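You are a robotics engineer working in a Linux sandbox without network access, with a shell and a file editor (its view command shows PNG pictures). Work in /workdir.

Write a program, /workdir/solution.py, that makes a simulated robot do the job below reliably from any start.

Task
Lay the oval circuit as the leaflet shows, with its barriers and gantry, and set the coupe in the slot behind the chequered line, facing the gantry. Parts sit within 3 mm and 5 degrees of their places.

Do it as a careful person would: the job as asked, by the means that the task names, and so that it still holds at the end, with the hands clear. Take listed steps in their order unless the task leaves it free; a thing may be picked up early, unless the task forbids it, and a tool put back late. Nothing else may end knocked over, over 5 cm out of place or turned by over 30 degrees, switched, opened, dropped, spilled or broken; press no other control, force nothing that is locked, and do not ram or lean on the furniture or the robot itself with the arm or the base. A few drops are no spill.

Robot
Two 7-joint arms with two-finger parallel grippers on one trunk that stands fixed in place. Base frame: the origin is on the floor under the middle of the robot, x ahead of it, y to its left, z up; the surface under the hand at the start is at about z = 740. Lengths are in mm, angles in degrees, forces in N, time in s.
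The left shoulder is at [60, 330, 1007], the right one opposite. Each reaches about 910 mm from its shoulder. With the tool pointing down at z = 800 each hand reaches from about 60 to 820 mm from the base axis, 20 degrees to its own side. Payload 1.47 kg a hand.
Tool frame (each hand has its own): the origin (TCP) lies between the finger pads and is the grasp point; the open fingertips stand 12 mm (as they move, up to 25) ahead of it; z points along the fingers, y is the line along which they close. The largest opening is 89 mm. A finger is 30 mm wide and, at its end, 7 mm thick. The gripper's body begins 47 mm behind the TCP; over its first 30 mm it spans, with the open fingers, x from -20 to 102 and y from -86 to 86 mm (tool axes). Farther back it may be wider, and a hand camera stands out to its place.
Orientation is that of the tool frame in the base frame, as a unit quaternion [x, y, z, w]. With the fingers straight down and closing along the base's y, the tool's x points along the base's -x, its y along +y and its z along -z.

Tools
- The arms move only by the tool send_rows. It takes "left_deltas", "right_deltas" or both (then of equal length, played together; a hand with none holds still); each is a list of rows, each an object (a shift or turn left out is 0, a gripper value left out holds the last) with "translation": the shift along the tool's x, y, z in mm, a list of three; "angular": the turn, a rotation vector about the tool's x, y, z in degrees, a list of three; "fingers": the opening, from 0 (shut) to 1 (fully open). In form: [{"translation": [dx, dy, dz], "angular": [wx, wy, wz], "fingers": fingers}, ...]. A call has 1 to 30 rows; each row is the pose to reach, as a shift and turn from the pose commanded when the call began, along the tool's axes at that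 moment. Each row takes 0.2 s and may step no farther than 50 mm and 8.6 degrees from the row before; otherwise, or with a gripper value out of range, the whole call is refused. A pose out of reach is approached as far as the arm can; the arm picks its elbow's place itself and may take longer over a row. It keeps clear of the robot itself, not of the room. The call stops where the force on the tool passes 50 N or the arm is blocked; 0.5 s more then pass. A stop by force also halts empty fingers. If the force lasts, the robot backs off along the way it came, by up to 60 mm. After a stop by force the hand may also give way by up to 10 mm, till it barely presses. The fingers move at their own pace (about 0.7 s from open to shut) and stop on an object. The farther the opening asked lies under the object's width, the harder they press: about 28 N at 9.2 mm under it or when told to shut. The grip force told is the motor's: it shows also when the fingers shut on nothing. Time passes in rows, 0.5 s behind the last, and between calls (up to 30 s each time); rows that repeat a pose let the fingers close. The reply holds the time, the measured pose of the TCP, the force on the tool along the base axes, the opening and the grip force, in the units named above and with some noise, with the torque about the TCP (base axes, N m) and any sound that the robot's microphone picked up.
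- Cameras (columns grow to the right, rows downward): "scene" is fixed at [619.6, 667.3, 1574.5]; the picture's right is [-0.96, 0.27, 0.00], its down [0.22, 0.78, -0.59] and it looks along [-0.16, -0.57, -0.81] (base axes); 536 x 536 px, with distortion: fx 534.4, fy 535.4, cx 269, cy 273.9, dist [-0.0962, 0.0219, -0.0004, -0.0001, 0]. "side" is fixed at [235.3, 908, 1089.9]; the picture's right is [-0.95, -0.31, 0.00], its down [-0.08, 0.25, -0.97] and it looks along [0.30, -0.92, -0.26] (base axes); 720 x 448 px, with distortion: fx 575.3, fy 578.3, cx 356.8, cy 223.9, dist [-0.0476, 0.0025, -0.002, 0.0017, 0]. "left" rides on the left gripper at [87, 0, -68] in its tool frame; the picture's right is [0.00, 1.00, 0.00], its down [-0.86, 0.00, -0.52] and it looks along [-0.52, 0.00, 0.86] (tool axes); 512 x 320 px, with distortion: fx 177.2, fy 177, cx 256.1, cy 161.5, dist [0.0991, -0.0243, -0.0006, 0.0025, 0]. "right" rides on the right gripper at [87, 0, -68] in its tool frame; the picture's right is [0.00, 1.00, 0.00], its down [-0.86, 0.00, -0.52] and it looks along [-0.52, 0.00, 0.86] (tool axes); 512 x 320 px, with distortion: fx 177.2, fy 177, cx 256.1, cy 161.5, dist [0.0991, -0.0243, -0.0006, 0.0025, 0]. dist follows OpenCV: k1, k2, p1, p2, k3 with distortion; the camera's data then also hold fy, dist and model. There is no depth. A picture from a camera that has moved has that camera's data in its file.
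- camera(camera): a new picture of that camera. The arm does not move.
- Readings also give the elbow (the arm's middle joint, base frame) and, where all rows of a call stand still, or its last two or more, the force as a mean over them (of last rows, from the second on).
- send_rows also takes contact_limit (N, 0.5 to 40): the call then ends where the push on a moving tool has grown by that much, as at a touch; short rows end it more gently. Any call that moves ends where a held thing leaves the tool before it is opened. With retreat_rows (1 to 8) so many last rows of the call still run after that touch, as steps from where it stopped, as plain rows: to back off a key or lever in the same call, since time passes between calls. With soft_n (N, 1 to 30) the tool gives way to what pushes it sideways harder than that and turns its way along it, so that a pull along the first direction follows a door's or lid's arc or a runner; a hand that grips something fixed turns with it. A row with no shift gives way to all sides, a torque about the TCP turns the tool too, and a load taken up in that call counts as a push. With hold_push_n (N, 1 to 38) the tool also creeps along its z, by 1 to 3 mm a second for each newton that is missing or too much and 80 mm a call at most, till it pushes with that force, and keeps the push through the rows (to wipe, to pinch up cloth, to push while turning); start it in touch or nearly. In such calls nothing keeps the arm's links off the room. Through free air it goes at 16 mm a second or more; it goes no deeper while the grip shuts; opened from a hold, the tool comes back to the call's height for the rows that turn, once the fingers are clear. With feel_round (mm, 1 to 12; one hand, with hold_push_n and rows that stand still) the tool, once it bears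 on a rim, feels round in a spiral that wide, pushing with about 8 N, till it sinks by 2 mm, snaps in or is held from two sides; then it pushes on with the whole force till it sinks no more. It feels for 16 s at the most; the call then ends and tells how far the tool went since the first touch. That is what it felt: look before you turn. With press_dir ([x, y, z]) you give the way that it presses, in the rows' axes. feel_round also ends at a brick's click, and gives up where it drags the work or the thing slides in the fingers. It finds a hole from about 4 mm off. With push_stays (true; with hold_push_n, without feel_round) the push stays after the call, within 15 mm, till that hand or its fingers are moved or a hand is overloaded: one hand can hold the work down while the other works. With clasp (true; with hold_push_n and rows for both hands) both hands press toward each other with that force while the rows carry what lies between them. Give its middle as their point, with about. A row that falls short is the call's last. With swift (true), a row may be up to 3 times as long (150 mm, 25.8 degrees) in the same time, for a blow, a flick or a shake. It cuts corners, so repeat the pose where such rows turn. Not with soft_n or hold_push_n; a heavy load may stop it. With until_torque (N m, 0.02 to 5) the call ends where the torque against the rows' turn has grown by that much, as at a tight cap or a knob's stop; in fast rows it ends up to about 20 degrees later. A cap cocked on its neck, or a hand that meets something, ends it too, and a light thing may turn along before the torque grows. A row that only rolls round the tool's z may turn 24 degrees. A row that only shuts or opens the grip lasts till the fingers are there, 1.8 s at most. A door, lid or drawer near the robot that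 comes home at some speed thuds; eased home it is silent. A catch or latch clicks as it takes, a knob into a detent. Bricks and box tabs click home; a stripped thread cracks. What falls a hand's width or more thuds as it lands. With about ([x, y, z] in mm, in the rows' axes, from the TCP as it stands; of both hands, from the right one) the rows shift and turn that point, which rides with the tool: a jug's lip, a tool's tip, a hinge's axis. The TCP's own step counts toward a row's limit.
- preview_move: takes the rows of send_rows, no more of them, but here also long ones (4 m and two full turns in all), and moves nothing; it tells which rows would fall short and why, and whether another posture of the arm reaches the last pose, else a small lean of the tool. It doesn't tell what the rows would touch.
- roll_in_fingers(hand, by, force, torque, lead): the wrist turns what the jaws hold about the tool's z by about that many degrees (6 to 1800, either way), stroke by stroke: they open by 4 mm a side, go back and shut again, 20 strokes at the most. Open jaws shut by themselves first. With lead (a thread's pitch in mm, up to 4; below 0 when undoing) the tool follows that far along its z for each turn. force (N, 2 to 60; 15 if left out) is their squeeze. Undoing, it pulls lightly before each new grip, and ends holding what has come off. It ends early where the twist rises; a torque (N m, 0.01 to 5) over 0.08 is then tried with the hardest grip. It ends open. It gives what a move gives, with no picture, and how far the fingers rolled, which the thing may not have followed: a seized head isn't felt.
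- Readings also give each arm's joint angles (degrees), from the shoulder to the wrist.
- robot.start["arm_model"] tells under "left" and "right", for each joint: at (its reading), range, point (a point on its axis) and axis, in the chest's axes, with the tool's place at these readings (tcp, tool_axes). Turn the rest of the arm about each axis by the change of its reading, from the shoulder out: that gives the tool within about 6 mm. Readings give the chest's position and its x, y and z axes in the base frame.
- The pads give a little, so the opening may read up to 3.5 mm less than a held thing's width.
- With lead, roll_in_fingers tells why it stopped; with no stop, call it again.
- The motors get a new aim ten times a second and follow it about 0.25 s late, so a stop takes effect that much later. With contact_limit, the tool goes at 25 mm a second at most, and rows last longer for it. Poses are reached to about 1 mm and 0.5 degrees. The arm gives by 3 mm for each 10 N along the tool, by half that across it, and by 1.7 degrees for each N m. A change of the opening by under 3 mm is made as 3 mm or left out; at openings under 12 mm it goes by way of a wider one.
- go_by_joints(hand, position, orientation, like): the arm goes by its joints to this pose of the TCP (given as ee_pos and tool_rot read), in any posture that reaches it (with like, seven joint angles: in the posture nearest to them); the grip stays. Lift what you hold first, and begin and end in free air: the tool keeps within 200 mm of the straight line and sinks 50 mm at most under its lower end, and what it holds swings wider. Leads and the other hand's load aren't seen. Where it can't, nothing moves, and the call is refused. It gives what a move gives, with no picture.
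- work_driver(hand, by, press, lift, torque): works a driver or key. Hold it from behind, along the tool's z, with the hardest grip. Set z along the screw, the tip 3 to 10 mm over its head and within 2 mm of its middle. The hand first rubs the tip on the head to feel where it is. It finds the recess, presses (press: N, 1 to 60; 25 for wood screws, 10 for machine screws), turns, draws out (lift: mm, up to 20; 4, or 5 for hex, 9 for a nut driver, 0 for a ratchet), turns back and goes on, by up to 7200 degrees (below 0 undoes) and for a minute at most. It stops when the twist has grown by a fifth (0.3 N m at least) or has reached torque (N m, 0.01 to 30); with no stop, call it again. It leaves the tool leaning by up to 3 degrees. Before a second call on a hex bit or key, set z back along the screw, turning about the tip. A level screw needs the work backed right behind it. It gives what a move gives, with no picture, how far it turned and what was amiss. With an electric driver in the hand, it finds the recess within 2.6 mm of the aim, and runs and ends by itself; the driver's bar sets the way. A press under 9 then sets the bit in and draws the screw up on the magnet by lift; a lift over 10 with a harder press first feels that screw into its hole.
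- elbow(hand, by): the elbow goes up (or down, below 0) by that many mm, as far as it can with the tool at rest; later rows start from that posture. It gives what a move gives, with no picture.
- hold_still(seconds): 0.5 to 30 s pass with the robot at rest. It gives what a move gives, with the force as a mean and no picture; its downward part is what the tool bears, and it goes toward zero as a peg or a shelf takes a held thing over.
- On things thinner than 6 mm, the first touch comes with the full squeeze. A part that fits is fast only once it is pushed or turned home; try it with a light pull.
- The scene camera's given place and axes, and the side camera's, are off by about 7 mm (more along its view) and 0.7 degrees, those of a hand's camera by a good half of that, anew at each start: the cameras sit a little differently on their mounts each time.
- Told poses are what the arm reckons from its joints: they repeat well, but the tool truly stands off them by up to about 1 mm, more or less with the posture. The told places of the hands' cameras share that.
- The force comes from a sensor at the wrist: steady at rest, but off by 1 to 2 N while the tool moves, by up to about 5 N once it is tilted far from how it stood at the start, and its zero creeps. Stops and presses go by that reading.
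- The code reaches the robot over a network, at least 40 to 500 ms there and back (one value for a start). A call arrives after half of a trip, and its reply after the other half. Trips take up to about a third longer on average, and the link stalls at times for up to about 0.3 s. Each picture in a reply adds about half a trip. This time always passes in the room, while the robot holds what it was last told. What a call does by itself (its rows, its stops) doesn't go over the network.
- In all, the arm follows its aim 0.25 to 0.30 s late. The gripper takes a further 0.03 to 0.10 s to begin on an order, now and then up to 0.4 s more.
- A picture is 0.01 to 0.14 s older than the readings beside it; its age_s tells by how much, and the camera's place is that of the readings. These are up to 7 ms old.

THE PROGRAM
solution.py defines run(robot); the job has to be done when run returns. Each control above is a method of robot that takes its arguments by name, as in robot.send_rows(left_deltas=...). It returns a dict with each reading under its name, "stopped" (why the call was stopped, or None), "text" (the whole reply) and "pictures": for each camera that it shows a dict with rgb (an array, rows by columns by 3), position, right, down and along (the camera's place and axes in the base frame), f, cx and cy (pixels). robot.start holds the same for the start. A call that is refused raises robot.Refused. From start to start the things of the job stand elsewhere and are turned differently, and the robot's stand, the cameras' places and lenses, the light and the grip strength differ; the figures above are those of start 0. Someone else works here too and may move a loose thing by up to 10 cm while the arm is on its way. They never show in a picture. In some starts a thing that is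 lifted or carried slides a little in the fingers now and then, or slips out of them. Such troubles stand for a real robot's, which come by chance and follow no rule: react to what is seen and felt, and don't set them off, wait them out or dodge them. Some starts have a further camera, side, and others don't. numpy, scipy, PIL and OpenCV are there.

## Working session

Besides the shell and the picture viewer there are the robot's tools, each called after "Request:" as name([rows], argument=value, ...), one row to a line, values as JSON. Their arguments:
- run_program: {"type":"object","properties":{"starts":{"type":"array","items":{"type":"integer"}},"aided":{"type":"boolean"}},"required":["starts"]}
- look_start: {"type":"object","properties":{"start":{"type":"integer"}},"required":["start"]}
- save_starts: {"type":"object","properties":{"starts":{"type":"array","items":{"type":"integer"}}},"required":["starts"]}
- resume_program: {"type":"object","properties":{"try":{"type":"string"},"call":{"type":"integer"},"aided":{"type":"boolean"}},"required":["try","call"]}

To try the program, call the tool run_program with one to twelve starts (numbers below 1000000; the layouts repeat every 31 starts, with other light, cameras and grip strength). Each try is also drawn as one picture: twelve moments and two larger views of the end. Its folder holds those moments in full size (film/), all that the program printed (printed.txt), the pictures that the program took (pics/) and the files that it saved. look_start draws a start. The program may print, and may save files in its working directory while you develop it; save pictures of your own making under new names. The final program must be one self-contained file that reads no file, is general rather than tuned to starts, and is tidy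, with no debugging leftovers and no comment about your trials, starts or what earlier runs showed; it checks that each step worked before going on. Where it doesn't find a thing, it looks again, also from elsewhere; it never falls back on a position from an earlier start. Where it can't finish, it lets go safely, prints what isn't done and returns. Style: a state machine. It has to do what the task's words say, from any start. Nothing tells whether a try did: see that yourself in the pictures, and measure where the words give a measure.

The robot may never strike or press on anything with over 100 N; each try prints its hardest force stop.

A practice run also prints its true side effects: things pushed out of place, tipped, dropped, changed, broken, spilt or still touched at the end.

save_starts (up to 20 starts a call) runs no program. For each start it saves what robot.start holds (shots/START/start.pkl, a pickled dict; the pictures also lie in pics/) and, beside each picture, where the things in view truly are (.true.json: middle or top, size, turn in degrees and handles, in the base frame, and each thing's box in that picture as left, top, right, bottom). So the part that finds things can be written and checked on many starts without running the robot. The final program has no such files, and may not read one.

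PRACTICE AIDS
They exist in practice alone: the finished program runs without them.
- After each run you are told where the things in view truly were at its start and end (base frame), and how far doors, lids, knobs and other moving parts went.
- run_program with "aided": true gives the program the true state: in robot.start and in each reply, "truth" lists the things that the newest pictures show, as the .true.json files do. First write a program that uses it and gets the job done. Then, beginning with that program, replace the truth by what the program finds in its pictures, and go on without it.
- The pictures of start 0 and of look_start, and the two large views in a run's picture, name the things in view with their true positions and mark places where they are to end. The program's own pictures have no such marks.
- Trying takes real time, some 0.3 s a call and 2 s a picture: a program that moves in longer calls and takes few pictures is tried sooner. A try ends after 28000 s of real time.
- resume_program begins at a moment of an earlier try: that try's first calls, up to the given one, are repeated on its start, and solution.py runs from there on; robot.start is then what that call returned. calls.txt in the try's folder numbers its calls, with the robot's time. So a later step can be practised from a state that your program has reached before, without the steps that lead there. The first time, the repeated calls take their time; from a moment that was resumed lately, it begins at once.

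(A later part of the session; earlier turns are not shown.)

```bash
cd /workdir; cat src/h_job.py
```

```text
# ---------------------------------------------------------------- the job

SET = {TERMINAL: 1, CURVE: 4, SHORT: 2, COUPE: 1, GANTRY: 1, BARRIER: 4}
RIM = {CURVE: 10.0, SHORT: 10.0, BARRIER: 8.0, GANTRY: 8.0, COUPE: 3.0}
GUIDE_PIN = np.array([25.0, 0.0, 0.0])
HOVER, LEAN = 4.0, 3.5
SURVEY = [(-80, 215, -12), (60, 215, -12), (0, 340, -90), (0, 110, -90)]
SECOND_SURVEY = [(70, 100, -30), (-90, 90, -30), (70, 350, -20), (-80, 360, -20), (-50, 440, -90), (80, 440, -90)]
PARKED = {"left": (380, 450, 1020), "right": (435, -330, 1060)}
IN_HAND = np.array([3, 0.4, 3, 0.5, 5, 0.7])
STEADY = np.array([0.7, 0.4, 0.7, 0.3, 0.7, 0.5])
JUST_GRIPPED = np.array([3, 1, 0.01, 0.01, 0.01, 2])
JUST_TIPPED = np.array([0.01, 1, 3, 0.01, 0.01, 2])
LAID = np.array([2, 2, 0.01, 0.01, 0.01, 2])
MOST_APPROACHES, MOST_SETBACKS, MOST_INSPECTIONS = 70, 8, 4

Joint = namedtuple("Joint", "point pose")


def about(point, turn):
    return frame(*point) @ turn @ inverse(frame(*point))


def rolled(arm, pose, joints):
    """The pose rolled toward the middle of the wrist's range, so that the camera sees from another side."""
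    return pose @ frame(yaw=arm.side * np.copysign(60, joints[6]))


class Pecks:
    """Where to try a joint next, given where it did not go in."""

    def __init__(self):
        self.grid = np.stack(np.meshgrid(*[np.arange(-3, 3.1, 0.25)] * 2, indexing="ij"), -1)
        self.belief = 1 / (1 + (self.grid ** 2).sum(-1) / 0.8) ** 2.5

    def next(self):
        return self.grid.reshape(-1, 2)[cv2.blur(self.belief, (5, 5), borderType=cv2.BORDER_CONSTANT).argmax()]

    def failed(self, aimed, landed):
        for spot, factor in ((landed, 0.1), (aimed, 0.5)):
            self.belief[np.linalg.norm(self.grid - spot, axis=-1) < 0.7] *= factor


class Job:
    """The state machine: each state does one step, checks it and returns the next state."""

    def __init__(self, robot):
        self.robot = robot
        self.arms = [Arm(robot, "left"), Arm(robot, "right")]
        self.parked = set()
        self.parts, self.places, self.wanted = [], [], Counter(SET)
        self.lost, self.disproved, self.setbacks = [], [], []
        self.terminal = self.planner = self.plan = self.hold = None
        self.approaches = self.inspections = self.retries = 0

    def run(self):
        state = self.locate_mat
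        while state:
            trace(self, state)  # dev
            try:
                state = state()
            except Slipped:
                state = self.recover
            except self.robot.Refused as refusal:
                print("A move was refused:", refusal)
                state = self.report if state in (self.abandon, self.finish) else self.abandon

    # ------------------------------------------------------------ moving about

    @staticmethod
    def rise(arm):
        lack = transit_height(arm.pose) - arm.pose[2, 3]
        if lack > 5:
            arm.lower(-lack)

    def park(self, arm):
        if arm not in self.parked:
            self.rise(arm)
            if arm.travel(arm.on_mat(frame(*PARKED[arm.name], yaw=-25 * arm.side) @ DOWN)):
                self.parked.add(arm)

    def go_over(self, arm, pose):
        """Takes an empty hand to a pose above the mat, with the other hand out of the way."""
        for other in self.arms:
            if other is not arm:
                self.park(other)
        self.parked.discard(arm)
        self.rise(arm)
        return arm.travel(pose)

    def viewpoints(self, spots):
        arms = sorted(self.arms, key=lambda arm: arm in self.parked)
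        return [(arm, frame(x, arm.side * y, TRANSIT_HEIGHT, arm.side * yaw) @ DOWN)
                for arm in arms for x, y, yaw in spots]

    def vantages(self, point):
        """Two poses of a hand from which its camera sees a point from different sides."""
        point = np.clip(point[:2], (-150, -470), (150, 520))
        for back, arm in itertools.product((0, 40, 80, 120), sorted(self.arms, key=lambda arm: arm in self.parked)):
            out = point - apply(inverse(arm.mat), arm.linkage.points[0])[:2]
            (x, y), yaw = point - back * out / np.linalg.norm(out), np.degrees(np.arctan2(out[1], out[0]))
            poses = [frame(x, y, TRANSIT_HEIGHT, yaw - arm.side * turn) @ DOWN for turn in (25, 100)]
            if reach_cost(arm, poses[0]) < 2:
                return [(arm, pose) for pose in poses]
        return []

    # ------------------------------------------------------------ keeping track of the parts

    def others(self, part):
        return [other for other in self.parts if other is not part]

    def missing(self):
        return self.wanted - Counter(part.model for part in self.parts)

    def search_area(self, middle=(0, 0), radius=np.inf):
        """The cells of the search raster that lie on the table, beside the leaflet and round a point."""
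        x, y, (low, high) = SEARCH_X[:, None], SEARCH_Y, self.planner.leaflet
        return ((x > TABLE_EDGE + 10) & ((x < LEAFLET_FOOT + 20) | (y < low) | (y > high))
                & (np.hypot(x - middle[0], y - middle[1]) < radius))

    def find(self, model, count, views, area, hints=()):
        """Adds the parts of a kind that the views show in an area, at the hinted poses or in their open places."""
        hints = list(hints) + [place.pose for place in self.open_places() if place.model is model and self.hosts(place)]
        if views:
            self.parts += search(model, count, views, self.parts, area, hints, self.disproved)

    def find_missing(self, views):
        for model, count in self.missing().items():
            self.find(model, count, views, self.search_area())

    def lose(self, part, hints=()):
        """Forgets where a part is, so that it is looked for, first near its last pose."""
        note('LOSE', part.model.name, six(part.pose))  # dev
        self.parts.remove(part)
        self.lost.append((part, hints))
        self.disproved.append(part)

    def look(self, arm):
        """Takes a picture, and checks that the loose parts that it shows well are still there."""
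        view = arm.look()
        for part in [part for part in self.parts if np.linalg.norm(part.middle - view.pose[:3, 3]) < 280]:
            views = [] if part.place else clear_views(part, [view], self.others(part))
            if views and share_in_view(part, views[0]) > 0.8:
                result = fit(part.model, part.pose, views, FLAT, (1, 0), part.rest.pose)
                note('refresh', part.model.name, result.match, step_between(part.pose, result.pose))  # dev
                if result.match < LOOKS[part.model].good - 0.2 or gap_between(part.pose, result.pose)[0] > 6:
                    self.lose(part)
        return view

    def look_from(self, viewpoints):
        return [self.look(arm) for arm, pose in viewpoints if self.go_over(arm, pose)]

    def examine(self, part, views):
        """Measures a part anew; tells whether the views show it, and else has it looked for."""
        result = measure(part, views, self.others(part))
        note('examine', part.model.name, result.match, round(result.seen), six(result.pose), step_between(part.pose, result.pose))  # dev
        stayed = gap_between(part.pose, result.pose)[0] < 3
        if result.match < LOOKS[part.model].good - 0.12 * stayed or result.seen < 300:
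            self.lose(part)
            return False
        part.pose = result.pose
        return True

    # ------------------------------------------------------------ the circuit

    def open_places(self):
        return [place for place in self.places if not any(part.place is place for part in self.parts)]

    def reserved(self):
        return [apply(place.pose, place.model.cloud) for place in self.open_places()]

    def hosts(self, place):
        """The laid pieces of track that a part in this place joins or stands on."""
        track = [part for part in self.parts if part.place and part.place is not place and part.model.ends]
        if not place.model.ends:
            return [part for part in track if gap_between(part.place.pose, place.pose)[0] < 55]
        return [part for part in track if any(gap_between(place.pose @ own, part.place.pose @ end)[0] < 5
                                              for own in place.model.ends for end in part.model.ends)]

    def joints(self, place):
        """For each host of a place: the point of the part that meets it, and the part's pose that fits there."""
        joints = []
        for host in self.hosts(place):
            points = [end[:3, 3] for end in place.model.ends] or [GUIDE_PIN * (place.model is COUPE)]
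            point = min(points, key=lambda point: np.linalg.norm(apply(place.pose, point) - host.middle))
            fitting = host.pose @ inverse(host.place.pose) @ place.pose
            if place.model.ends:
                turn = np.clip(wrap(yaw_of(place.pose) - yaw_of(fitting)), -0.4, 0.4)
                fitting = fitting @ about(point, frame(yaw=turn))
            joints.append(Joint(point, fitting))
        return joints

    def sits_in(self, pose, place):
        """Whether a part in this pose has gone home in a place, judged against the track beside or under it."""
        def near(fitting):
            miss = step_between(fitting, pose)
            level = abs(miss[2]) < 2.2 and np.hypot(*miss[3:5]) < tilt
            return level and np.hypot(*miss[:2]) < shift and abs(miss[5]) < 3.5

        shift, tilt = (2.0, 1.8) if place.model is COUPE else (4.0, 3.2)
        return any(near(joint.pose) for joint in self.joints(place))

    def take_stock(self):
        """Counts the parts that sit in an open place as laid."""
        for place, part in itertools.product(self.open_places(), self.parts):
            for pose in alike(part.model, part.pose) if part.model is place.model and not part.place else []:
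                if self.sits_in(pose, place):
                    part.pose, part.place = levelled(pose, place.pose[2, 3]), place

    def follow_up(self, host, views):
        """Corrects a laid piece's pose, if the views show enough of it."""
        seen = fit(host.model, host.pose, [view.without(self.others(host)) for view in views], LAID, (2, 1, 0))
        note('host', host.place.name, seen.match, round(seen.seen), step_between(host.pose, seen.pose)[[0, 1, 5]], step_between(host.place.pose, seen.pose)[[0, 1, 5]])  # dev
        if seen.seen > 3500 and seen.match > 0.5:
            host.pose = seen.pose

    def measure_hosts(self, place, view):
        for host in self.hosts(place):
            self.follow_up(host, [view])

    def stray_end(self):
        """The apex of the oval's end that has been nudged farther from its place, and the shift that it has had."""
        ends = []
        for side in (1, -1):
            apex = self.terminal.place.pose @ frame(side * (SHORT_LENGTH + CURVE_RADIUS), -CURVE_RADIUS, yaw=90 * side)
            bend = [part for part in self.parts if part.place and gap_between(apex, part.place.pose)[0] < 100]
            ends.append((apex, np.mean([part.pose[:2, 3] - part.place.pose[:2, 3] for part in bend], 0)))
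        note('ends', ends[0][1], ends[1][1])  # dev
        return max(ends, key=lambda end: np.linalg.norm(end[1]))

    def setback(self, reason):
        """Notes that the plan failed, so that another is preferred."""
        print(f"Setback with a {self.plan.part.model.name}: {reason}")
        note('SETBACK', reason)  # dev
        self.setbacks.append(self.plan)

    def penalty(self, plan):
        """The extra cost of a plan like one that failed, or of one whose camera would look away from the joint."""
        tool = inverse(plan.target @ plan.grip.tool)
        hosts = self.hosts(plan.place) if plan.place and plan.part.model.ends else []
        blind = bool(hosts) and all(apply(tool, host.middle)[0] < 0 for host in hosts)
        failures = sum(failed.arm is plan.arm and failed.grip is plan.grip
                       and (failed.part is plan.part or plan.part.toppled) for failed in self.setbacks)
        return 3 * blind + 4 * failures

    # ------------------------------------------------------------ the part in the hand

    def load_at(self, point):
        return apply(self.plan.arm.pose @ self.hold, point)

    def bring(self, pose, **options):
        return self.plan.arm.move(pose @ inverse(self.hold), **options)

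    def refit_load(self, view):
        """Fits the held part near where the hand is thought to have it or, if that matches far better, lower down."""
        model, pose = self.plan.part.model, self.plan.part.pose
        near = fit(model, pose, [view], IN_HAND if model.ends else STEADY, (1, 0), self.hold)
        if near.match > LOOKS[model].good:
            return near
        wide = best_fit(*(fit(model, raised(pose, -drop), [view], 3 * IN_HAND, (3, 2, 1, 0), self.hold)
                          for drop in (0, 5, 10)))
        return wide if wide.match > near.match + 0.2 else near

    def look_at_load(self):
        """Measures how the part sits in the fingers, and its hosts; tells whether its hold is still known well."""
        arm, part, _, _, _, place = self.plan
        view = arm.look()
        part.pose = arm.pose @ self.hold
        result = self.refit_load(view)
        moved = view.pixels(apply(result.pose, part.model.cloud)) - view.pixels(part.cloud)
        shown, slid = result.match > 0.25, np.linalg.norm(moved, axis=1).mean() > 3
        note('load', result.match, round(result.seen), step_between(part.pose, result.pose), 'px', np.linalg.norm(moved, axis=1).mean())  # dev
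        sharp = result.match > LOOKS[part.model].good and (bool(part.model.ends) or (slid and part.model is GANTRY))
        if sharp or (shown and slid):
            part.pose, self.hold = result.pose, inverse(arm.pose) @ result.pose
        self.measure_hosts(place, view)
        return sharp or (shown and not slid)

    def peck(self, pose, point, clear, depth):
        """Tries spots round a pose of the held part, from clear above it, till its point sinks by that depth."""
        arm, pecks, wanted = self.plan.arm, Pecks(), apply(pose, point)
        for _ in range(8):
            offset = pecks.next()
            above = frame(*offset, clear) @ pose @ inverse(self.hold)
            arm.settle(above, apply(self.hold, point), pace=4, contact_limit=8)
            before = self.load_at(point) - wanted  # dev
            arm.lower(self.load_at(point)[2] - wanted[2] + depth, pace=1.5, contact_limit=3)
            miss = self.load_at(point) - wanted
            note('peck', offset, before, miss, bool(arm.stopped), arm.force[2])  # dev
            if miss[2] < -depth / 2:
                return True
            pecks.failed(offset, miss[:2])
            arm.lower(min(miss[2] - clear, -1))
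            if miss[2] > clear + 1.5:
                break
        return False

    def feel_for_pin(self, pose):
        """Corrects the coupe's hold by the height at which its guide pin touches the track; tells whether it did."""
        arm, beside_slot = self.plan.arm, pose @ frame(0, -4.2)
        self.bring(raised(beside_slot, 2 * HOVER), pace=8, contact_limit=6)
        arm.look()
        self.bring(raised(beside_slot, -4), pace=1.5, contact_limit=3)
        touched, error = bool(arm.stopped), self.load_at(GUIDE_PIN)[2] - apply(pose, GUIDE_PIN)[2]
        note('pin', error, arm.force[2], bool(arm.stopped))  # dev
        if touched:
            self.hold = inverse(arm.pose) @ raised(arm.pose @ self.hold, -error)
        arm.lower(-HOVER)
        return touched

    # ------------------------------------------------------------ states: finding out

    def locate_mat(self):
        """Finds the mat in the first pictures, or in new ones with the arms out of the way."""
        pictures = self.robot.start["pictures"]
        for _ in range(2):
            mat = find_mat([View(picture) for picture in pictures.values()], NOMINAL_MAT, 240, range(-12, 13, 3))
            if mat is not None:
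                for arm in self.arms:
                    arm.mat = mat
                return self.survey
            for arm in self.arms:
                self.park(arm)
            pictures = {name: self.robot.camera(camera=name)["pictures"][name] for name in pictures}
        return self.finish

    def survey(self):
        """Looks over the mat with both hands, which also calibrates their cameras, and finds the parts."""
        views = []
        for spots in (SURVEY, SECOND_SURVEY):
            for arm, pose in self.viewpoints(spots):
                view = self.go_over(arm, pose) and arm.calibration_picture(self.arms, views)
                if view:
                    views.append(view)
            if views:
                self.planner = Planner(self.arms, self.parts, find_leaflet(views), self.penalty)
                self.find_missing(views)
            if not self.missing():
                break
        for part in self.parts:
            note('found', part.model.name, six(part.pose))  # dev
            if part.model is TERMINAL:
                self.terminal, part.pose = part, levelled(part.pose, 0)
                part.place, self.places = Place("terminal track", TERMINAL, part.pose), circuit_places(part.pose)
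        return self.choose if self.places else self.finish

    def look_for_missing(self):
        """Looks for lost parts near where they were, then all over the table."""
        views = []
        while self.lost:
            part, hints = self.lost.pop(0)
            views = self.look_from(self.vantages(part.middle))
            if part.model in self.missing():
                self.find(part.model, 1, views, self.search_area(part.middle, 150), hints)
        for spots in (SURVEY, SECOND_SURVEY):
            if self.missing():
                views += self.look_from(self.viewpoints(spots))
                self.find_missing(views)
        self.lost = []
        for model, count in self.missing().items():
            print("Not found:", model.name)
            self.wanted[model] -= count
        return self.choose

    def review(self):
        """Looks over the whole mat, in case a part has been moved into the way."""
        self.look_from(self.viewpoints(SURVEY))
        return self.choose

    def choose(self):
        """Plans the next carry for the first place that can be filled."""
        if self.missing():
            return self.look_for_missing
        self.take_stock()
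        for place in self.open_places() if self.approaches < MOST_APPROACHES else []:
            if self.hosts(place) and sum(failed.place is place for failed in self.setbacks) < MOST_SETBACKS:
                self.plan = self.planner.next_carry(place, self.reserved())
                if self.plan:
                    return self.approach
        return self.inspect

    def inspect(self):
        """Checks every laid part once more, and takes up again what is amiss."""
        self.inspections += 1
        spots = [apply(self.terminal.pose, (x, y, 0)) for x, y in ((100, -85), (0, -20), (-100, -85))]
        views = self.look_from([viewpoint for spot in spots for viewpoint in self.vantages(spot)])
        self.follow_up(self.terminal, views)
        for part in [part for part in self.others(self.terminal) if part.place and self.examine(part, views)]:
            if not self.sits_in(part.pose, part.place):
                note('AMISS', part.place.name)  # dev
                part.place = None
        if self.inspections == MOST_INSPECTIONS:
            return self.finish
        if self.open_places():
            self.wanted, self.disproved = Counter(SET), []
            return self.review
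        return self.straighten if np.linalg.norm(self.stray_end()[1]) > 1.8 else self.finish

    def straighten(self):
        """Grips the end of the oval that has been nudged, and draws it back to its place."""
        apex, shift = self.stray_end()
        grip = min(grips_at(apex @ frame(0, 1, 2), CURVE_SPAN, [0]), key=lambda grip: grip.tool[0, 0])
        arm, entry = min(self.arms, key=lambda arm: reach_cost(arm, grip.tool)), frame(*shift) @ grip.tool
        if self.go_over(arm, overhead(entry)):
            arm.look()
            arm.move(entry @ frame(z=-24), opening=grip.width + 16)
            if arm.move(entry, pace=5, contact_limit=6):
                arm.send([entry], grip.width - 12)
                arm.settle(grip.tool, pace=1, contact_limit=12)
                arm.open(grip.width + 16)
            arm.move(entry @ frame(z=-32), pace=12)
        return self.inspect

    # ------------------------------------------------------------ states: picking up

    def approach(self):
        """Measures the planned part from two sides on the way down to it."""
        arm, part, grip, opening = self.plan[:4]
        self.approaches, self.retries, planned = self.approaches + 1, 0, part.pose
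        above = overhead(planned @ grip.entry)
        joints = arm.linkage.upright(arm.in_base(above))
        if joints is None or not self.go_over(arm, rolled(arm, above, joints)):
            self.setback("the hand could not get over it")
            return self.choose
        view = self.look(arm)
        if self.lost:
            return self.choose
        if not arm.move(above, planned @ grip.entry @ frame(z=-32), opening=opening):
            self.setback("the hand could not get down to it")
            return self.choose
        if not self.examine(part, [view, arm.look()]):
            return self.choose
        self.take_stock()
        distance, angle = gap_between(planned, part.pose)
        return self.grasp if distance < 5 and angle < 6 and not part.place else self.choose

    def grasp(self):
        """Grips the part and measures how it sits in the fingers."""
        arm, part, grip, opening = self.plan[:4]
        entry = part.pose @ grip.entry
        arm.move(entry @ frame(z=-24))
        arm.move(entry, pace=5, contact_limit=6)
        if gap_between(arm.pose, entry)[0] > 3 or not arm.grip(grip.width):
            self.setback("the fingers did not get hold of it")
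            arm.open(opening)
            arm.move(entry @ frame(z=-32), pace=12)
            return self.choose
        miss, closing = step_between(arm.pose @ inverse(grip.entry), part.pose), grip.tool[:3, 1]
        kept = np.r_[miss[:3] - closing * (closing @ miss[:3]), closing * (closing @ miss[3:])]
        self.hold = inverse(grip.tool) @ nudge(kept)
        if part.toppled:
            self.setbacks.append(self.plan)
        else:
            views = clear_views(part, [arm.look()], self.others(part))
            freedom = JUST_GRIPPED if grip.entry is grip.tool else JUST_TIPPED
            result = fit(part.model, arm.pose @ self.hold, views, freedom, (1, 0))
            note('hold', arm.opening, result.match, round(result.seen), kept, step_between(arm.pose @ self.hold, result.pose))  # dev
            if result.match > LOOKS[part.model].good:
                self.hold = inverse(arm.pose) @ result.pose
        return self.carry

    def carry(self):
        """Takes the part to above its target."""
        arm, part, grip, _, target, place = self.plan
        if place and gap_between(target, place.pose)[1] > 90:
            self.hold, self.plan = self.hold @ frame(yaw=180), self.plan._replace(target=place.pose)
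        end = raised(way_in(self.plan), RIM[part.model] + HOVER if place else 0) @ inverse(self.hold)
        load = load_points(part.model, self.hold, grip.width)
        path = self.planner.around(part).route(arm, arm.joints, arm.pose, end, load)
        note('path', len(path or []), max([(pose @ self.hold)[2, 3] for pose in path or []], default=0.0))  # dev
        if not path or not arm.follow(path):
            self.setback("it could not be carried there")
            return self.divert
        if not place:
            return self.set_down
        if self.look_at_load():
            return self.enter_slot if part.model is COUPE else self.enter
        print(f"A {part.model.name} slid in the fingers; it is set down and gripped anew.")
        return self.divert

    # ------------------------------------------------------------ states: putting down

    def enter(self):
        """Feels the part into its joints or onto its pegs; a piece between two others goes in end by end."""
        place, rim = self.plan.place, RIM[self.plan.part.model]
        self.bring(raised(self.joints(place)[0].pose, rim + HOVER), pace=8, contact_limit=6)
        if not self.look_at_load():
            return self.divert
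        joints = sorted(self.joints(place), key=lambda joint: apply(self.hold, joint.point)[0])
        lean = frame(pitch=LEAN * np.sign(joints[0].point[0]) * (len(joints) > 1))
        for (point, pose), clear in zip(joints, (2.5, 1.7)):
            if not self.peck(raised(pose, rim) @ about(point, lean), point, clear, 2.4 if len(joints) > 1 else 3.0):
                return self.retry
        return self.press_home

    def enter_slot(self):
        """Feels the coupe's guide pin into the slot, nose down."""
        pose = raised(self.joints(self.plan.place)[0].pose, RIM[COUPE]) @ about(GUIDE_PIN, frame(pitch=LEAN))
        return self.press_home if self.feel_for_pin(pose) and self.peck(pose, GUIDE_PIN, 2.5, 3.0) else self.retry

    def press_home(self):
        """Levels the part, lowers it the rest of the way, and feels whether it gets all the way down."""
        arm, part, place = self.plan.arm, self.plan.part, self.plan.place
        here, home = arm.on_mat(arm.aim) @ self.hold, place.pose[2, 3]
        height = min(here[2, 3], home + 6.5, apply(here, GUIDE_PIN)[2] + 0.5 if part.model is COUPE else np.inf)
        self.bring(levelled(here, height), pace=2, contact_limit=5)
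        if part.model.ends and not arm.stopped:
            arm.settle(raised(place.pose, 2.0) @ inverse(self.hold), pace=1.5, contact_limit=8)
        arm.lower(max(self.load_at(np.zeros(3))[2] - home + 1.5, 1), pace=1.2, contact_limit=3)
        note('seat', step_between(place.pose, arm.pose @ self.hold), arm.force, bool(arm.stopped))  # dev
        return self.release if self.load_at(np.zeros(3))[2] - home < min(RIM[part.model] - 0.5, 3.5) else self.retry

    def retry(self):
        """Lifts a part that did not go in, to try once more or to set it aside."""
        arm, part, place = self.plan.arm, self.plan.part, self.plan.place
        arm.lower(min(self.load_at(np.zeros(3))[2] - place.pose[2, 3] - RIM[part.model], 0) - HOVER, pace=4)
        self.retries += 1
        if self.retries < 2 and part.model is not COUPE:
            return self.enter
        self.setback("it did not go in")
        return self.divert

    def divert(self):
        """Changes the plan to setting the part down in a free spot, or else right where it is."""
        self.retries += 1
        spot = self.planner.way_aside(self.plan, self.hold, self.reserved()) if self.retries < 5 else None
        self.plan = self.plan._replace(target=self.under_load() if spot is None else spot, place=None)
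        return self.set_down if spot is None else self.carry

    def under_load(self):
        pose = self.plan.arm.pose @ self.hold
        return raised(pose, -apply(pose, self.plan.part.model.corners)[:, 2].min() - MAT_THICKNESS)

    def set_down(self):
        """Lowers the part till it rests on what is under it."""
        if self.bring(raised(self.plan.target, 8), pace=8, contact_limit=6):
            self.bring(raised(self.plan.target, -1.5), pace=1.5, contact_limit=3)
        return self.release

    def release(self):
        """Lets go and draws the fingers back."""
        arm, part, grip, _, _, place = self.plan
        part.pose = arm.pose @ self.hold
        if tilt_of(part.pose) < 75:
            part.pose = levelled(part.pose, place.pose[2, 3] if place else TRACK_HEIGHT * (part.pose[2, 3] > 7))
        arm.open(self.planner.around(part).best_opening(arm.pose, grip.width, (7, 2.5))[1])
        arm.move(arm.on_mat(arm.aim) @ frame(z=-32), pace=12)
        return self.check

    def check(self):
        """Measures the part from two sides on the way up from it."""
        arm, part, place = self.plan.arm, self.plan.part, self.plan.place
        views, above = [arm.look()], overhead(arm.on_mat(arm.aim) @ frame(z=32))
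        arm.move(above, rolled(arm, above, arm.joints))
        views.append(arm.look())
        if self.examine(part, views) and place:
            self.measure_hosts(place, views[0])
            self.take_stock()
        if place and part.place is not place:
            self.setback("it does not sit in its place")
        return self.review if self.retries > 2 else self.choose

    def recover(self):
        """Takes the hand away from a part that slipped out of it, and has the part looked for."""
        arm, part, grip = self.plan[:3]
        print(f"A {part.model.name} slipped out of the fingers.")
        part.pose = arm.pose @ self.hold
        hints = [levelled(tool @ self.hold, z) for tool in arm.last_stretch() for z in (0, TRACK_HEIGHT)]
        self.lose(part, hints)
        self.disproved.remove(part)
        arm.open(grip.width + 5)
        arm.move(arm.on_mat(arm.aim) @ frame(z=-32), pace=12)
        return self.choose

    # ------------------------------------------------------------ states: ending

    def abandon(self):
        """Sets down what a hand holds."""
        if self.plan and self.plan.arm.loaded:
            self.plan = self.plan._replace(target=self.under_load(), place=None)
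            self.set_down()
            self.release()
        return self.finish

    def finish(self):
        for arm in self.arms:
            self.park(arm)
        return self.report

    def report(self):
        left = [place.name for place in self.open_places()] if self.places else ["the whole circuit"]
        print("Not done: " + ", ".join(left) if left else "The circuit is laid and the coupe is in its slot.")
```

```bash
cd /workdir; grep -n "pin \|seat\|SETBACK\|peck" runs/027_start229/trace.txt | tail -32; echo; grep -n "pin \|seat\|SETBACK\|peck" runs/027_start235/trace.txt | tail -14; echo; for d in runs/02[4-7]_start*; do [ -f $d/trace.txt ] && { echo -n "$d: "; grep "pin " $d/trace.txt | tr '\n' '|'; echo; }; done | cut -c1-200
```

```text
51:    seat [-0.15 -0.20 0.40 -0.04 0.13 -0.00] [0.00 0.20 0.00] True
69:    peck [0.00 0.00] [0.40 -0.29 2.85] [0.80 -0.19 0.15] True 0.60
70:    peck [-0.25 0.25] [-0.16 -0.26 2.45] [-0.06 -0.16 -2.65] False -0.50
72:    seat [-0.19 0.85 0.40 0.05 0.17 0.20] [-0.40 0.10 0.40] True
92:    peck [0.00 0.00] [0.15 0.27 2.74] [-0.15 0.57 -2.86] False -0.70
94:    seat [0.05 0.17 -0.18 0.16 -0.05 -0.04] [-0.20 0.10 -0.30] True
112:    peck [0.00 0.00] [-0.08 0.11 3.01] [-0.18 0.21 -3.49] False -0.40
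114:    seat [-0.16 0.31 0.48 0.29 -0.01 0.12] [-0.10 0.20 -0.10] True
134:    peck [0.00 0.00] [0.43 -0.26 2.88] [0.16 0.01 -2.33] False -0.80
135:    peck [0.00 0.00] [0.14 0.05 2.52] [-0.09 -0.02 -2.63] False -0.60
137:    seat [0.00 0.18 0.38 -0.00 -0.26 -0.09] [-0.40 0.30 0.00] True
157:    peck [0.00 0.00] [-0.16 0.39 2.26] [0.37 0.16 -2.54] False 0.00
159:    seat [0.93 0.06 0.89 -0.02 -0.15 -0.46] [-0.70 0.10 0.50] True
178:    peck [0.00 0.00] [0.30 -0.51 2.33] [0.17 -0.34 -3.26] False -0.50
180:    seat [-0.78 -0.41 -0.33 -0.19 0.09 -0.37] [-0.10 0.20 2.20] False
199:    peck [0.00 0.00] [0.25 -0.30 3.56] [0.25 -0.20 -3.34] False -0.40
201:    seat [0.19 0.23 -0.39 0.10 0.10 0.09] [-0.30 -0.10 0.40] True
219:    peck [0.00 0.00] [0.31 -0.41 1.72] [0.31 -0.11 -2.48] False -0.40
221:    seat [0.16 0.62 1.22 0.17 -0.20 0.17] [0.10 0.40 0.10] True
239:    peck [0.00 0.00] [0.22 0.32 2.69] [0.22 -0.08 -2.61] False -0.40
241:    seat [0.37 0.50 0.33 -0.08 0.14 -0.04] [-0.20 0.10 -0.20] True
269:    pin -2.14 -0.80 True
270:    peck [0.00 0.00] [-0.10 0.21 3.14] [-0.40 -0.19 -2.96] False 1.70
272:    seat [-0.16 0.42 2.65 -0.03 0.20 -0.29] [0.00 0.10 0.30] True
274:    SETBACK it did not go in
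293:    pin -3.27 0.00 True
294:    peck [0.00 0.00] [0.10 0.14 3.03] [0.52 -0.06 -1.57] False 1.30
296:    seat [0.30 0.72 3.83 0.24 0.19 -0.23] [0.00 0.50 0.40] True
298:    SETBACK it did not go in
317:    pin -0.07 -0.60 True
318:    peck [0.00 0.00] [-0.50 0.09 3.01] [-0.40 0.59 -2.99] True -0.20
320:    seat [-0.26 0.30 1.28 -0.31 0.08 -0.41] [-0.20 0.30 -0.20] True

213:    seat [0.14 -0.31 0.65 0.25 -0.10 -0.07] [-0.10 0.50 0.60] True
231:    peck [0.00 0.00] [-0.27 -0.30 2.43] [-0.07 -0.30 -2.47] False -0.10
233:    seat [0.40 -0.32 -0.21 -0.02 0.07 0.02] [-0.10 0.20 0.40] True
251:    peck [0.00 0.00] [0.27 -0.11 2.02] [0.47 -0.61 -1.88] False 0.00
253:    seat [0.30 0.28 0.45 -0.15 -0.10 0.14] [0.20 0.20 0.80] True
271:    peck [0.00 0.00] [-0.27 -0.07 2.44] [0.13 -0.27 -2.96] False -0.10
273:    seat [0.15 -0.28 0.26 -0.10 0.02 0.26] [0.40 0.80 0.60] True
293:    pin 0.32 0.10 True
294:    peck [0.00 0.00] [-0.27 -0.46 2.74] [-0.27 -0.36 -1.66] True 0.20
296:    seat [0.04 -0.00 2.63 0.07 -0.34 0.19] [-0.30 0.20 0.40] True
298:    SETBACK it did not go in
317:    pin -0.13 0.10 True
318:    peck [0.00 0.00] [0.27 -0.04 2.06] [0.27 -0.04 -2.64] False -0.60
320:    seat [-0.22 0.49 0.64 0.25 0.04 -0.25] [-0.10 0.00 0.00] True

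runs/025_start205:     pin -0.86 0.40 True|
runs/025_start211:     pin -1.67 -0.10 True|
runs/025_start212:     pin -3.42 2.10 False|    pin -0.61 0.20 True|
runs/025_start213:     pin -0.83 -0.30 True|
runs/025_start214:     pin -0.80 -0.30 True|
runs/025_start215:     pin -0.64 0.20 True|
runs/025_start216:     pin -0.47 0.10 True|
runs/025_start217:     pin -2.27 0.20 True|
runs/025_start218:     pin -0.67 -0.60 True|
runs/025_start219:     pin -0.03 0.20 True|
runs/025_start220:     pin -2.13 0.20 True|
runs/025_start221:     pin -0.10 0.60 True|
runs/026_start212:     pin -2.19 0.20 True|
runs/026_start222:     pin -1.90 0.50 True|
runs/026_start223:     pin 0.06 -0.10 True|
runs/026_start224:     pin -1.06 0.20 True|
runs/026_start225:     pin -0.86 1.10 True|
runs/026_start226:     pin -1.25 0.00 True|
runs/027_start224:     pin -0.79 0.50 True|
runs/027_start226:     pin -0.63 0.90 True|
runs/027_start227:     pin -0.43 0.10 True|
runs/027_start228:     pin 0.96 -1.30 True|
runs/027_start229:     pin -2.14 -0.80 True|    pin -3.27 0.00 True|    pin -0.07 -0.60 True|
runs/027_start230:     pin -0.72 -0.20 True|
runs/027_start231:     pin -0.92 0.70 True|
runs/027_start232:     pin 0.58 0.60 True|
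runs/027_start233:     pin -1.67 -0.80 True|
runs/027_start234:     pin -0.63 0.50 True|
runs/027_start235:     pin 0.32 0.10 True|    pin -0.13 0.10 True|
runs/027_start236:     pin -1.79 0.20 True|
```

```bash
cd /workdir; cat head.txt; cat src/a_geometry.py src/b_models.py
```

```text
"""Lays the slot-car oval with its barriers and gantry, and sets the coupe in its slot.

The hands' cameras are located by the grid on the work mat, and each part is measured by drawing its model into their
pictures. The class Job at the end is the state machine. For one place after another it chooses a part, a hand and a
grip, measures and grips the part, carries it, feels it into its joints, lets go and checks it. A part that slips, has
been moved or does not go in is looked for, stood up or set aside if need be, and taken again.
"""
import copy
import functools
import itertools
from collections import Counter, namedtuple

import cv2
import numpy as np
from scipy.ndimage import gaussian_filter1d, map_coordinates
from scipy.optimize import least_squares
from scipy.spatial import ConvexHull, cKDTree
from scipy.spatial.transform import Rotation


# ---------------------------------------------------------------- poses (4 x 4, mm and degrees)

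def rigid(rotation, shift):
    pose = np.eye(4)
    pose[:3, :3], pose[:3, 3] = rotation, shift
    return pose


def frame(x=0.0, y=0.0, z=0.0, yaw=0.0, pitch=0.0, roll=0.0):
    return rigid(Rotation.from_euler("ZYX", [yaw, pitch, roll], degrees=True).as_matrix(), [x, y, z])


UPRIGHT = frame()


def inverse(pose):
    return rigid(pose[:3, :3].T, -pose[:3, :3].T @ pose[:3, 3])


def apply(pose, points):
    return np.asarray(points) @ pose[:3, :3].T + pose[:3, 3]


def nudge(step):
    """The pose made of a shift and a rotation vector."""
    return rigid(Rotation.from_rotvec(step[3:], degrees=True).as_matrix(), step[:3])


def step_between(first, second):
    """The shift and rotation vector from one pose to another, in the first one's axes."""
    change = inverse(first) @ second
    return np.r_[change[:3, 3], Rotation.from_matrix(change[:3, :3]).as_rotvec(degrees=True)]


def gap_between(first, second):
    """Distance and angle between two poses."""
    step = step_between(first, second)
    return np.linalg.norm(step[:3]), np.linalg.norm(step[3:])


def yaw_of(pose):
    return np.degrees(np.arctan2(pose[1, 0], pose[0, 0]))


def tilt_of(pose):
    return np.degrees(np.arccos(np.clip(pose[2, 2], -1, 1)))


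def wrap(angle):
    return (angle + 180) % 360 - 180


def raised(pose, by):
    return rigid(pose[:3, :3], pose[:3, 3] + [0, 0, by])


def levelled(pose, z):
    return frame(pose[0, 3], pose[1, 3], z, yaw_of(pose))


# ---------------------------------------------------------------- the set's parts
# Each part's frame lies in the middle of its underside; the fingers close along its y.

Solid = namedtuple("Solid", "points faces normals offsets caps")

DARK, SLOT, WHITE, RAIL, RED, YELLOW, ORANGE, BLACK, TEAL, LETTERING = range(10)
PALETTE = np.float32([[78, 80, 86], [25, 27, 29], [215, 212, 205], [170, 165, 155], [165, 60, 55],
                      [175, 145, 40], [185, 92, 40], [40, 38, 36], [55, 105, 118], [160, 170, 170]])
MAT_COLOUR = np.float32([88, 150, 100])

TRACK_HEIGHT = 10.0
HALF_WIDTH = 27.9
CURVE_RADIUS = 85.0
SHORT_LENGTH = 65.0
BARRIER_RADIUS = 113.4
BARRIER_HOLE = (37.1, 11.45)
GANTRY_PEGS = (46.0, 23.5)
COUPE_PLACE = -12.8
STAND_HEIGHT = 5.0


def prism(outline, bottom, top):
    """An upright solid on a counter-clockwise outline."""
    outline = np.array(outline, float)
    count = len(outline)
    points = np.vstack([np.c_[outline, np.full(count, z)] for z in (bottom, top)])
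    edges = np.roll(outline, -1, 0) - outline
    normals = np.c_[edges[:, 1], -edges[:, 0], np.zeros(count)] / np.hypot(*edges.T)[:, None]
    normals = np.vstack([normals, [0, 0, -1], [0, 0, 1]])
    faces = [[i, (i + 1) % count, (i + 1) % count + count, i + count] for i in range(count)]
    faces += [list(range(count)), list(range(count, 2 * count))]
    offsets = np.array([normal @ points[face[0]] for normal, face in zip(normals, faces)])
    return Solid(points, faces, normals, offsets, 2)


def hull(points):
    shape = ConvexHull(np.array(points, float))
    return Solid(shape.points, list(shape.simplices), shape.equations[:, :3], -shape.equations[:, 3], 0)


def box(x, y, z):
    (x0, x1), (y0, y1) = sorted(x), sorted(y)
    return prism([(x0, y0), (x1, y0), (x1, y1), (x0, y1)], *sorted(z))


def arc(radius, first, last, count, centre):
    """Points on a circle round (0, centre); the angles count from the lowest point."""
    angles = np.radians(np.linspace(first, last, count))
    return list(zip(radius * np.sin(angles), centre - radius * np.cos(angles)))


def along_arc(radius, angle, z):
    return frame(0, radius, z, angle) @ frame(0, -radius)


def disc(x, y, radius):
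    return [(x + radius * np.cos(a), y + radius * np.sin(a)) for a in np.arange(10) * np.pi / 5]


def peg(x, y):
    return prism(disc(x, y, 1.9), TRACK_HEIGHT, TRACK_HEIGHT + 7.5)


def track_solids(ends, right_edge=(), left_edge=()):
    """A piece of track; each end's frame points outward and has a dovetail tab and a socket."""
    end = [(-0.3, -HALF_WIDTH), (-0.3, 13.5), (-7.6, 11.3), (-7.6, 23.7), (-0.3, 21.5), (-0.3, HALF_WIDTH)]
    tab = [(0, -21, 0), (0, -14, 0), (7, -23, 0), (7, -12, 0), (0, -21, 7), (0, -14, 7), (7, -23, 7), (7, -12, 7),
           (0, -19.5, 9.8), (0, -15.5, 9.8), (5, -20.5, 9.8), (5, -14.5, 9.8)]
    front, back = (list(apply(pose, np.c_[end, np.zeros(len(end))])[:, :2]) for pose in ends)
    outline = front + list(left_edge) + back + list(right_edge)
    return [prism(outline, 0, TRACK_HEIGHT)] + [hull(apply(pose, tab)) for pose in ends]


def paint_track(across, z, normal):
    paint = np.full(len(z), DARK, np.uint8)
    top = (normal[:, 2] > 0.99) & (abs(z - TRACK_HEIGHT) < 0.1)
    across = abs(across)
    paint[top & (across < 1.55)] = SLOT
    paint[top & (abs(across - 7.4) < 0.47)] = RAIL
    paint[top & (abs(across - 26.3) < 0.82)] = WHITE
    paint[abs(normal[:, 2]) < 0.1] = BLACK
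    return paint, top


def paint_short(x, y, z, normal):
    return paint_track(y, z, normal)[0]


def paint_curve(x, y, z, normal):
    radius = np.hypot(x, CURVE_RADIUS - y)
    paint, top = paint_track(radius - CURVE_RADIUS, z, normal)
    block = np.rint(np.degrees(np.arctan2(x, CURVE_RADIUS - y)) / 6.8)
    kerb = top & (radius > 59.5) & (radius < 65) & (abs(block) < 5)
    paint[kerb] = np.where(block[kerb] % 2, WHITE, RED)
    return paint


def paint_terminal(x, y, z, normal):
    paint, top = paint_track(y, z, normal)
    chequer = top & (abs(x - 29) < 4) & (abs(abs(y) - 16.8) < 8)
    light = (((abs(y) - 8.8) // 4 + (y > 0) + (x > 29)) % 2) == 0
    paint[chequer] = np.where(light[chequer], WHITE, SLOT)
    paint[top & (abs(x + 20) < 13.2) & (abs(y + 17.7) < 2.9)] = LETTERING
    paint[top & (abs(x - 0.8) < 4.8) & (abs(y + 18) < 1.9)] = LETTERING
    paint[(y > HALF_WIDTH - 0.2) & (abs(x + 10) < 40.2)] = TEAL
    lid = (normal[:, 2] > 0.99) & (z > 20)
    paint[lid & (abs(x + 11) < 24.7) & (abs(y - 50.2) < 2.3) & (abs(x + 9.3) > 1.5)] = LETTERING
    for socket, colour in ((-34.3, RED), (12, BLACK)):
        paint[lid & (abs(np.hypot(x - socket, y - 37) - 3.1) < 1.3)] = colour
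    return paint


def paint_barrier(x, y, z, normal):
    paint = np.full(len(z), WHITE, np.uint8)
    wall = (abs(np.hypot(x, BARRIER_RADIUS - y) - BARRIER_RADIUS) < 1.4) & (abs(normal[:, 1]) > 0.8)
    paint[wall & (abs(abs(z - 9.1) - 3) < 1.5)] = RED
    paint[(abs(normal[:, 2]) > 0.9) & (np.hypot(abs(x) - BARRIER_HOLE[0], y - BARRIER_HOLE[1]) < 2.3)] = BLACK
    return paint


def paint_gantry(x, y, z, normal):
    paint = np.full(len(z), YELLOW, np.uint8)
    panel = (abs(normal[:, 0]) > 0.9) & (abs(y) < 19) & (abs(z - 47.9) < 4.9)
    paint[panel] = BLACK
    paint[(abs(x) > 5.95) & (z > 41)] = RED
    paint[(normal[:, 2] < -0.9) & (np.hypot(x, abs(y) - GANTRY_PEGS[1]) < 2.3)] = BLACK
    return paint


def paint_coupe(x, y, z, normal):
    paint = np.full(len(z), ORANGE, np.uint8)
    y, upper = abs(y), normal[:, 2] > 0.5
    paint[upper & (abs(y - 2.05) < 1.3) & (x < 34.3)] = BLACK
    paint[upper & (y < 7.7) & ((abs(x + 19.05) < 3.75) | (abs(x - 0.5) < 3))] = BLACK
    paint[upper & (y < 3.3) & (abs(x + 8) < 3.4)] = WHITE
    paint[upper & (y < 1.4) & (abs(x + 8) < 2.1)] = DARK
    paint[(y > 8) & (y < 10.2) & (abs(x + 11) < 10) & (abs(z - 15.3) < 1.5) & ~upper] = BLACK
    wheel = np.minimum(np.hypot(x + 20.3, z - 5.7) / 5.7, np.hypot(x - 18.7, z - 5.2) / 5.2)
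    paint[(y > 11) & (wheel < 1.03)] = BLACK
    paint[(y > 14) & (wheel < 0.6)] = DARK
    paint[(normal[:, 2] < -0.9) & (y < 9) & (abs(x - 0.5) < 27.5)] = BLACK
    return paint


def mirrored(points):
    return [(x, side * y, z) for x, y, z in points for side in (1, -1)]


def coupe_solids():
    sections = [(-35, 11.5, 4, 10.8), (-31, 13.5, 3.3, 12.6), (-21, 16.3, 3, 14), (13, 16.3, 3, 13.3),
                (25, 15, 3, 12.1), (31, 12.5, 3.3, 10.2), (35, 7.5, 4, 7.6)]
    body = [point for x, half, low, high in sections
            for point in ((x, half - 1, low), (x, half, low + 1.5), (x, half, high - 2.5), (x, half - 2.8, high))]
    cabin = [(-31, 9, 12.6), (-22.8, 8.2, 15.6), (-15.3, 8.2, 18.4), (-9, 8.2, 19.6), (-2.5, 8.2, 18.9),
             (3.5, 9.5, 13.3), (-15, 10.3, 13), (-2, 10.3, 13)]
    wheels = [hull([(x, side * y, z) for x, z in disc(axle, radius, radius) for y in (11.5, 16.3)])
              for axle, radius in ((-20.3, 5.7), (18.7, 5.2)) for side in (1, -1)]
    return [hull(mirrored(body)), hull(mirrored(cabin))] + wheels


def barrier_solids():
    radius, (x, y) = BARRIER_RADIUS, BARRIER_HOLE
    wall = arc(radius + 1.2, -24, 24, 17, radius) + arc(radius - 1.2, 24, -24, 17, radius)
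    feet = [box((side * x - 4.5, side * x + 4.5), (y - 4.6, y + 4.6), (0, 14)) for side in (1, -1)]
    return [prism(wall, 0, 16)] + feet


def gantry_solids():
    solids = [box((-5.85, 5.85), (-28.25, 28.25), (40.7, 55.9))]
    for lamp in (-13.5, -4.5, 4.5, 13.5):
        solids.append(hull([(x, y, z) for y, z in disc(lamp, 47.9, 2.6) for x in (-6.4, 6.4)]))
    for y in (GANTRY_PEGS[1], -GANTRY_PEGS[1]):
        solids += [box((-3.8, 3.8), (y - 3.4, y + 3.4), (9.8, 40.7)), box((-9.7, 9.7), (y - 4.4, y + 4.4), (0, 9.8))]
    return solids


def surface_points(solid, spacing=2.5):
    """Points along a solid's edges and, for a prism, over its top."""
    points = []
    for face in solid.faces:
        for first, second in zip(solid.points[face], np.roll(solid.points[face], 1, 0)):
            points.append(np.linspace(first, second, int(np.linalg.norm(second - first) / spacing) + 2))
    if solid.caps:
        top = solid.points[solid.faces[-1]]
        outline = np.float32(top[:, :2])
        xs, ys = (np.arange(values.min(), values.max(), 2 * spacing) for values in top[:, :2].T)
        points += [[(x, y, top[0, 2])] for x in xs for y in ys if cv2.pointPolygonTest(outline, (x, y), False) > 0]
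    points = np.vstack(points)
    return points[np.unique(np.rint(points / spacing * 1.5), axis=0, return_index=True)[1]]


class Model:
    """A part's shape and paint."""

    def __init__(self, name, solids, paint, ends=()):
        self.name, self.solids, self.paint, self.ends = name, solids, paint, ends
        self.corners = np.vstack([solid.points for solid in solids])
        self.normals = np.vstack([solid.normals for solid in solids]).astype(np.float32)
        self.cloud = np.vstack([surface_points(solid) for solid in solids])
        self.middle = (self.corners.min(0) + self.corners.max(0)) / 2

    def resting(self, **turn):
        """The pose in which the part, turned this way, touches level ground."""
        return raised(frame(**turn), -apply(frame(**turn), self.corners)[:, 2].min())


SHORT_ENDS = frame(SHORT_LENGTH / 2), frame(-SHORT_LENGTH / 2, yaw=180)
TERMINAL_ENDS = frame(SHORT_LENGTH), frame(-SHORT_LENGTH, yaw=180)
CURVE_ENDS = along_arc(CURVE_RADIUS, 45, 0), along_arc(CURVE_RADIUS, -45, 0) @ frame(yaw=180)


def curve_solids():
    outer = arc(CURVE_RADIUS + HALF_WIDTH, -45, 45, 25, CURVE_RADIUS)
    inner = arc(CURVE_RADIUS - HALF_WIDTH, 45, -45, 19, CURVE_RADIUS)
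    pegs = [peg(*point) for point in arc(108.5, -20, 20, 2, CURVE_RADIUS)]
    return track_solids(CURVE_ENDS, outer[1:-1], inner[1:-1]) + pegs


def terminal_solids():
    pegs = [peg(GANTRY_PEGS[0], side * GANTRY_PEGS[1]) for side in (1, -1)]
    return track_solids(TERMINAL_ENDS) + [box((-49.3, 29.3), (HALF_WIDTH, 61.3), (0, 23.7))] + pegs


CURVE = Model("curve", curve_solids(), paint_curve, CURVE_ENDS)
SHORT = Model("short straight", track_solids(SHORT_ENDS), paint_short, SHORT_ENDS)
TERMINAL = Model("terminal track", terminal_solids(), paint_terminal, TERMINAL_ENDS)
BARRIER = Model("barrier", barrier_solids(), paint_barrier)
GANTRY = Model("gantry", gantry_solids(), paint_gantry)
COUPE = Model("coupe", coupe_solids(), paint_coupe)
```

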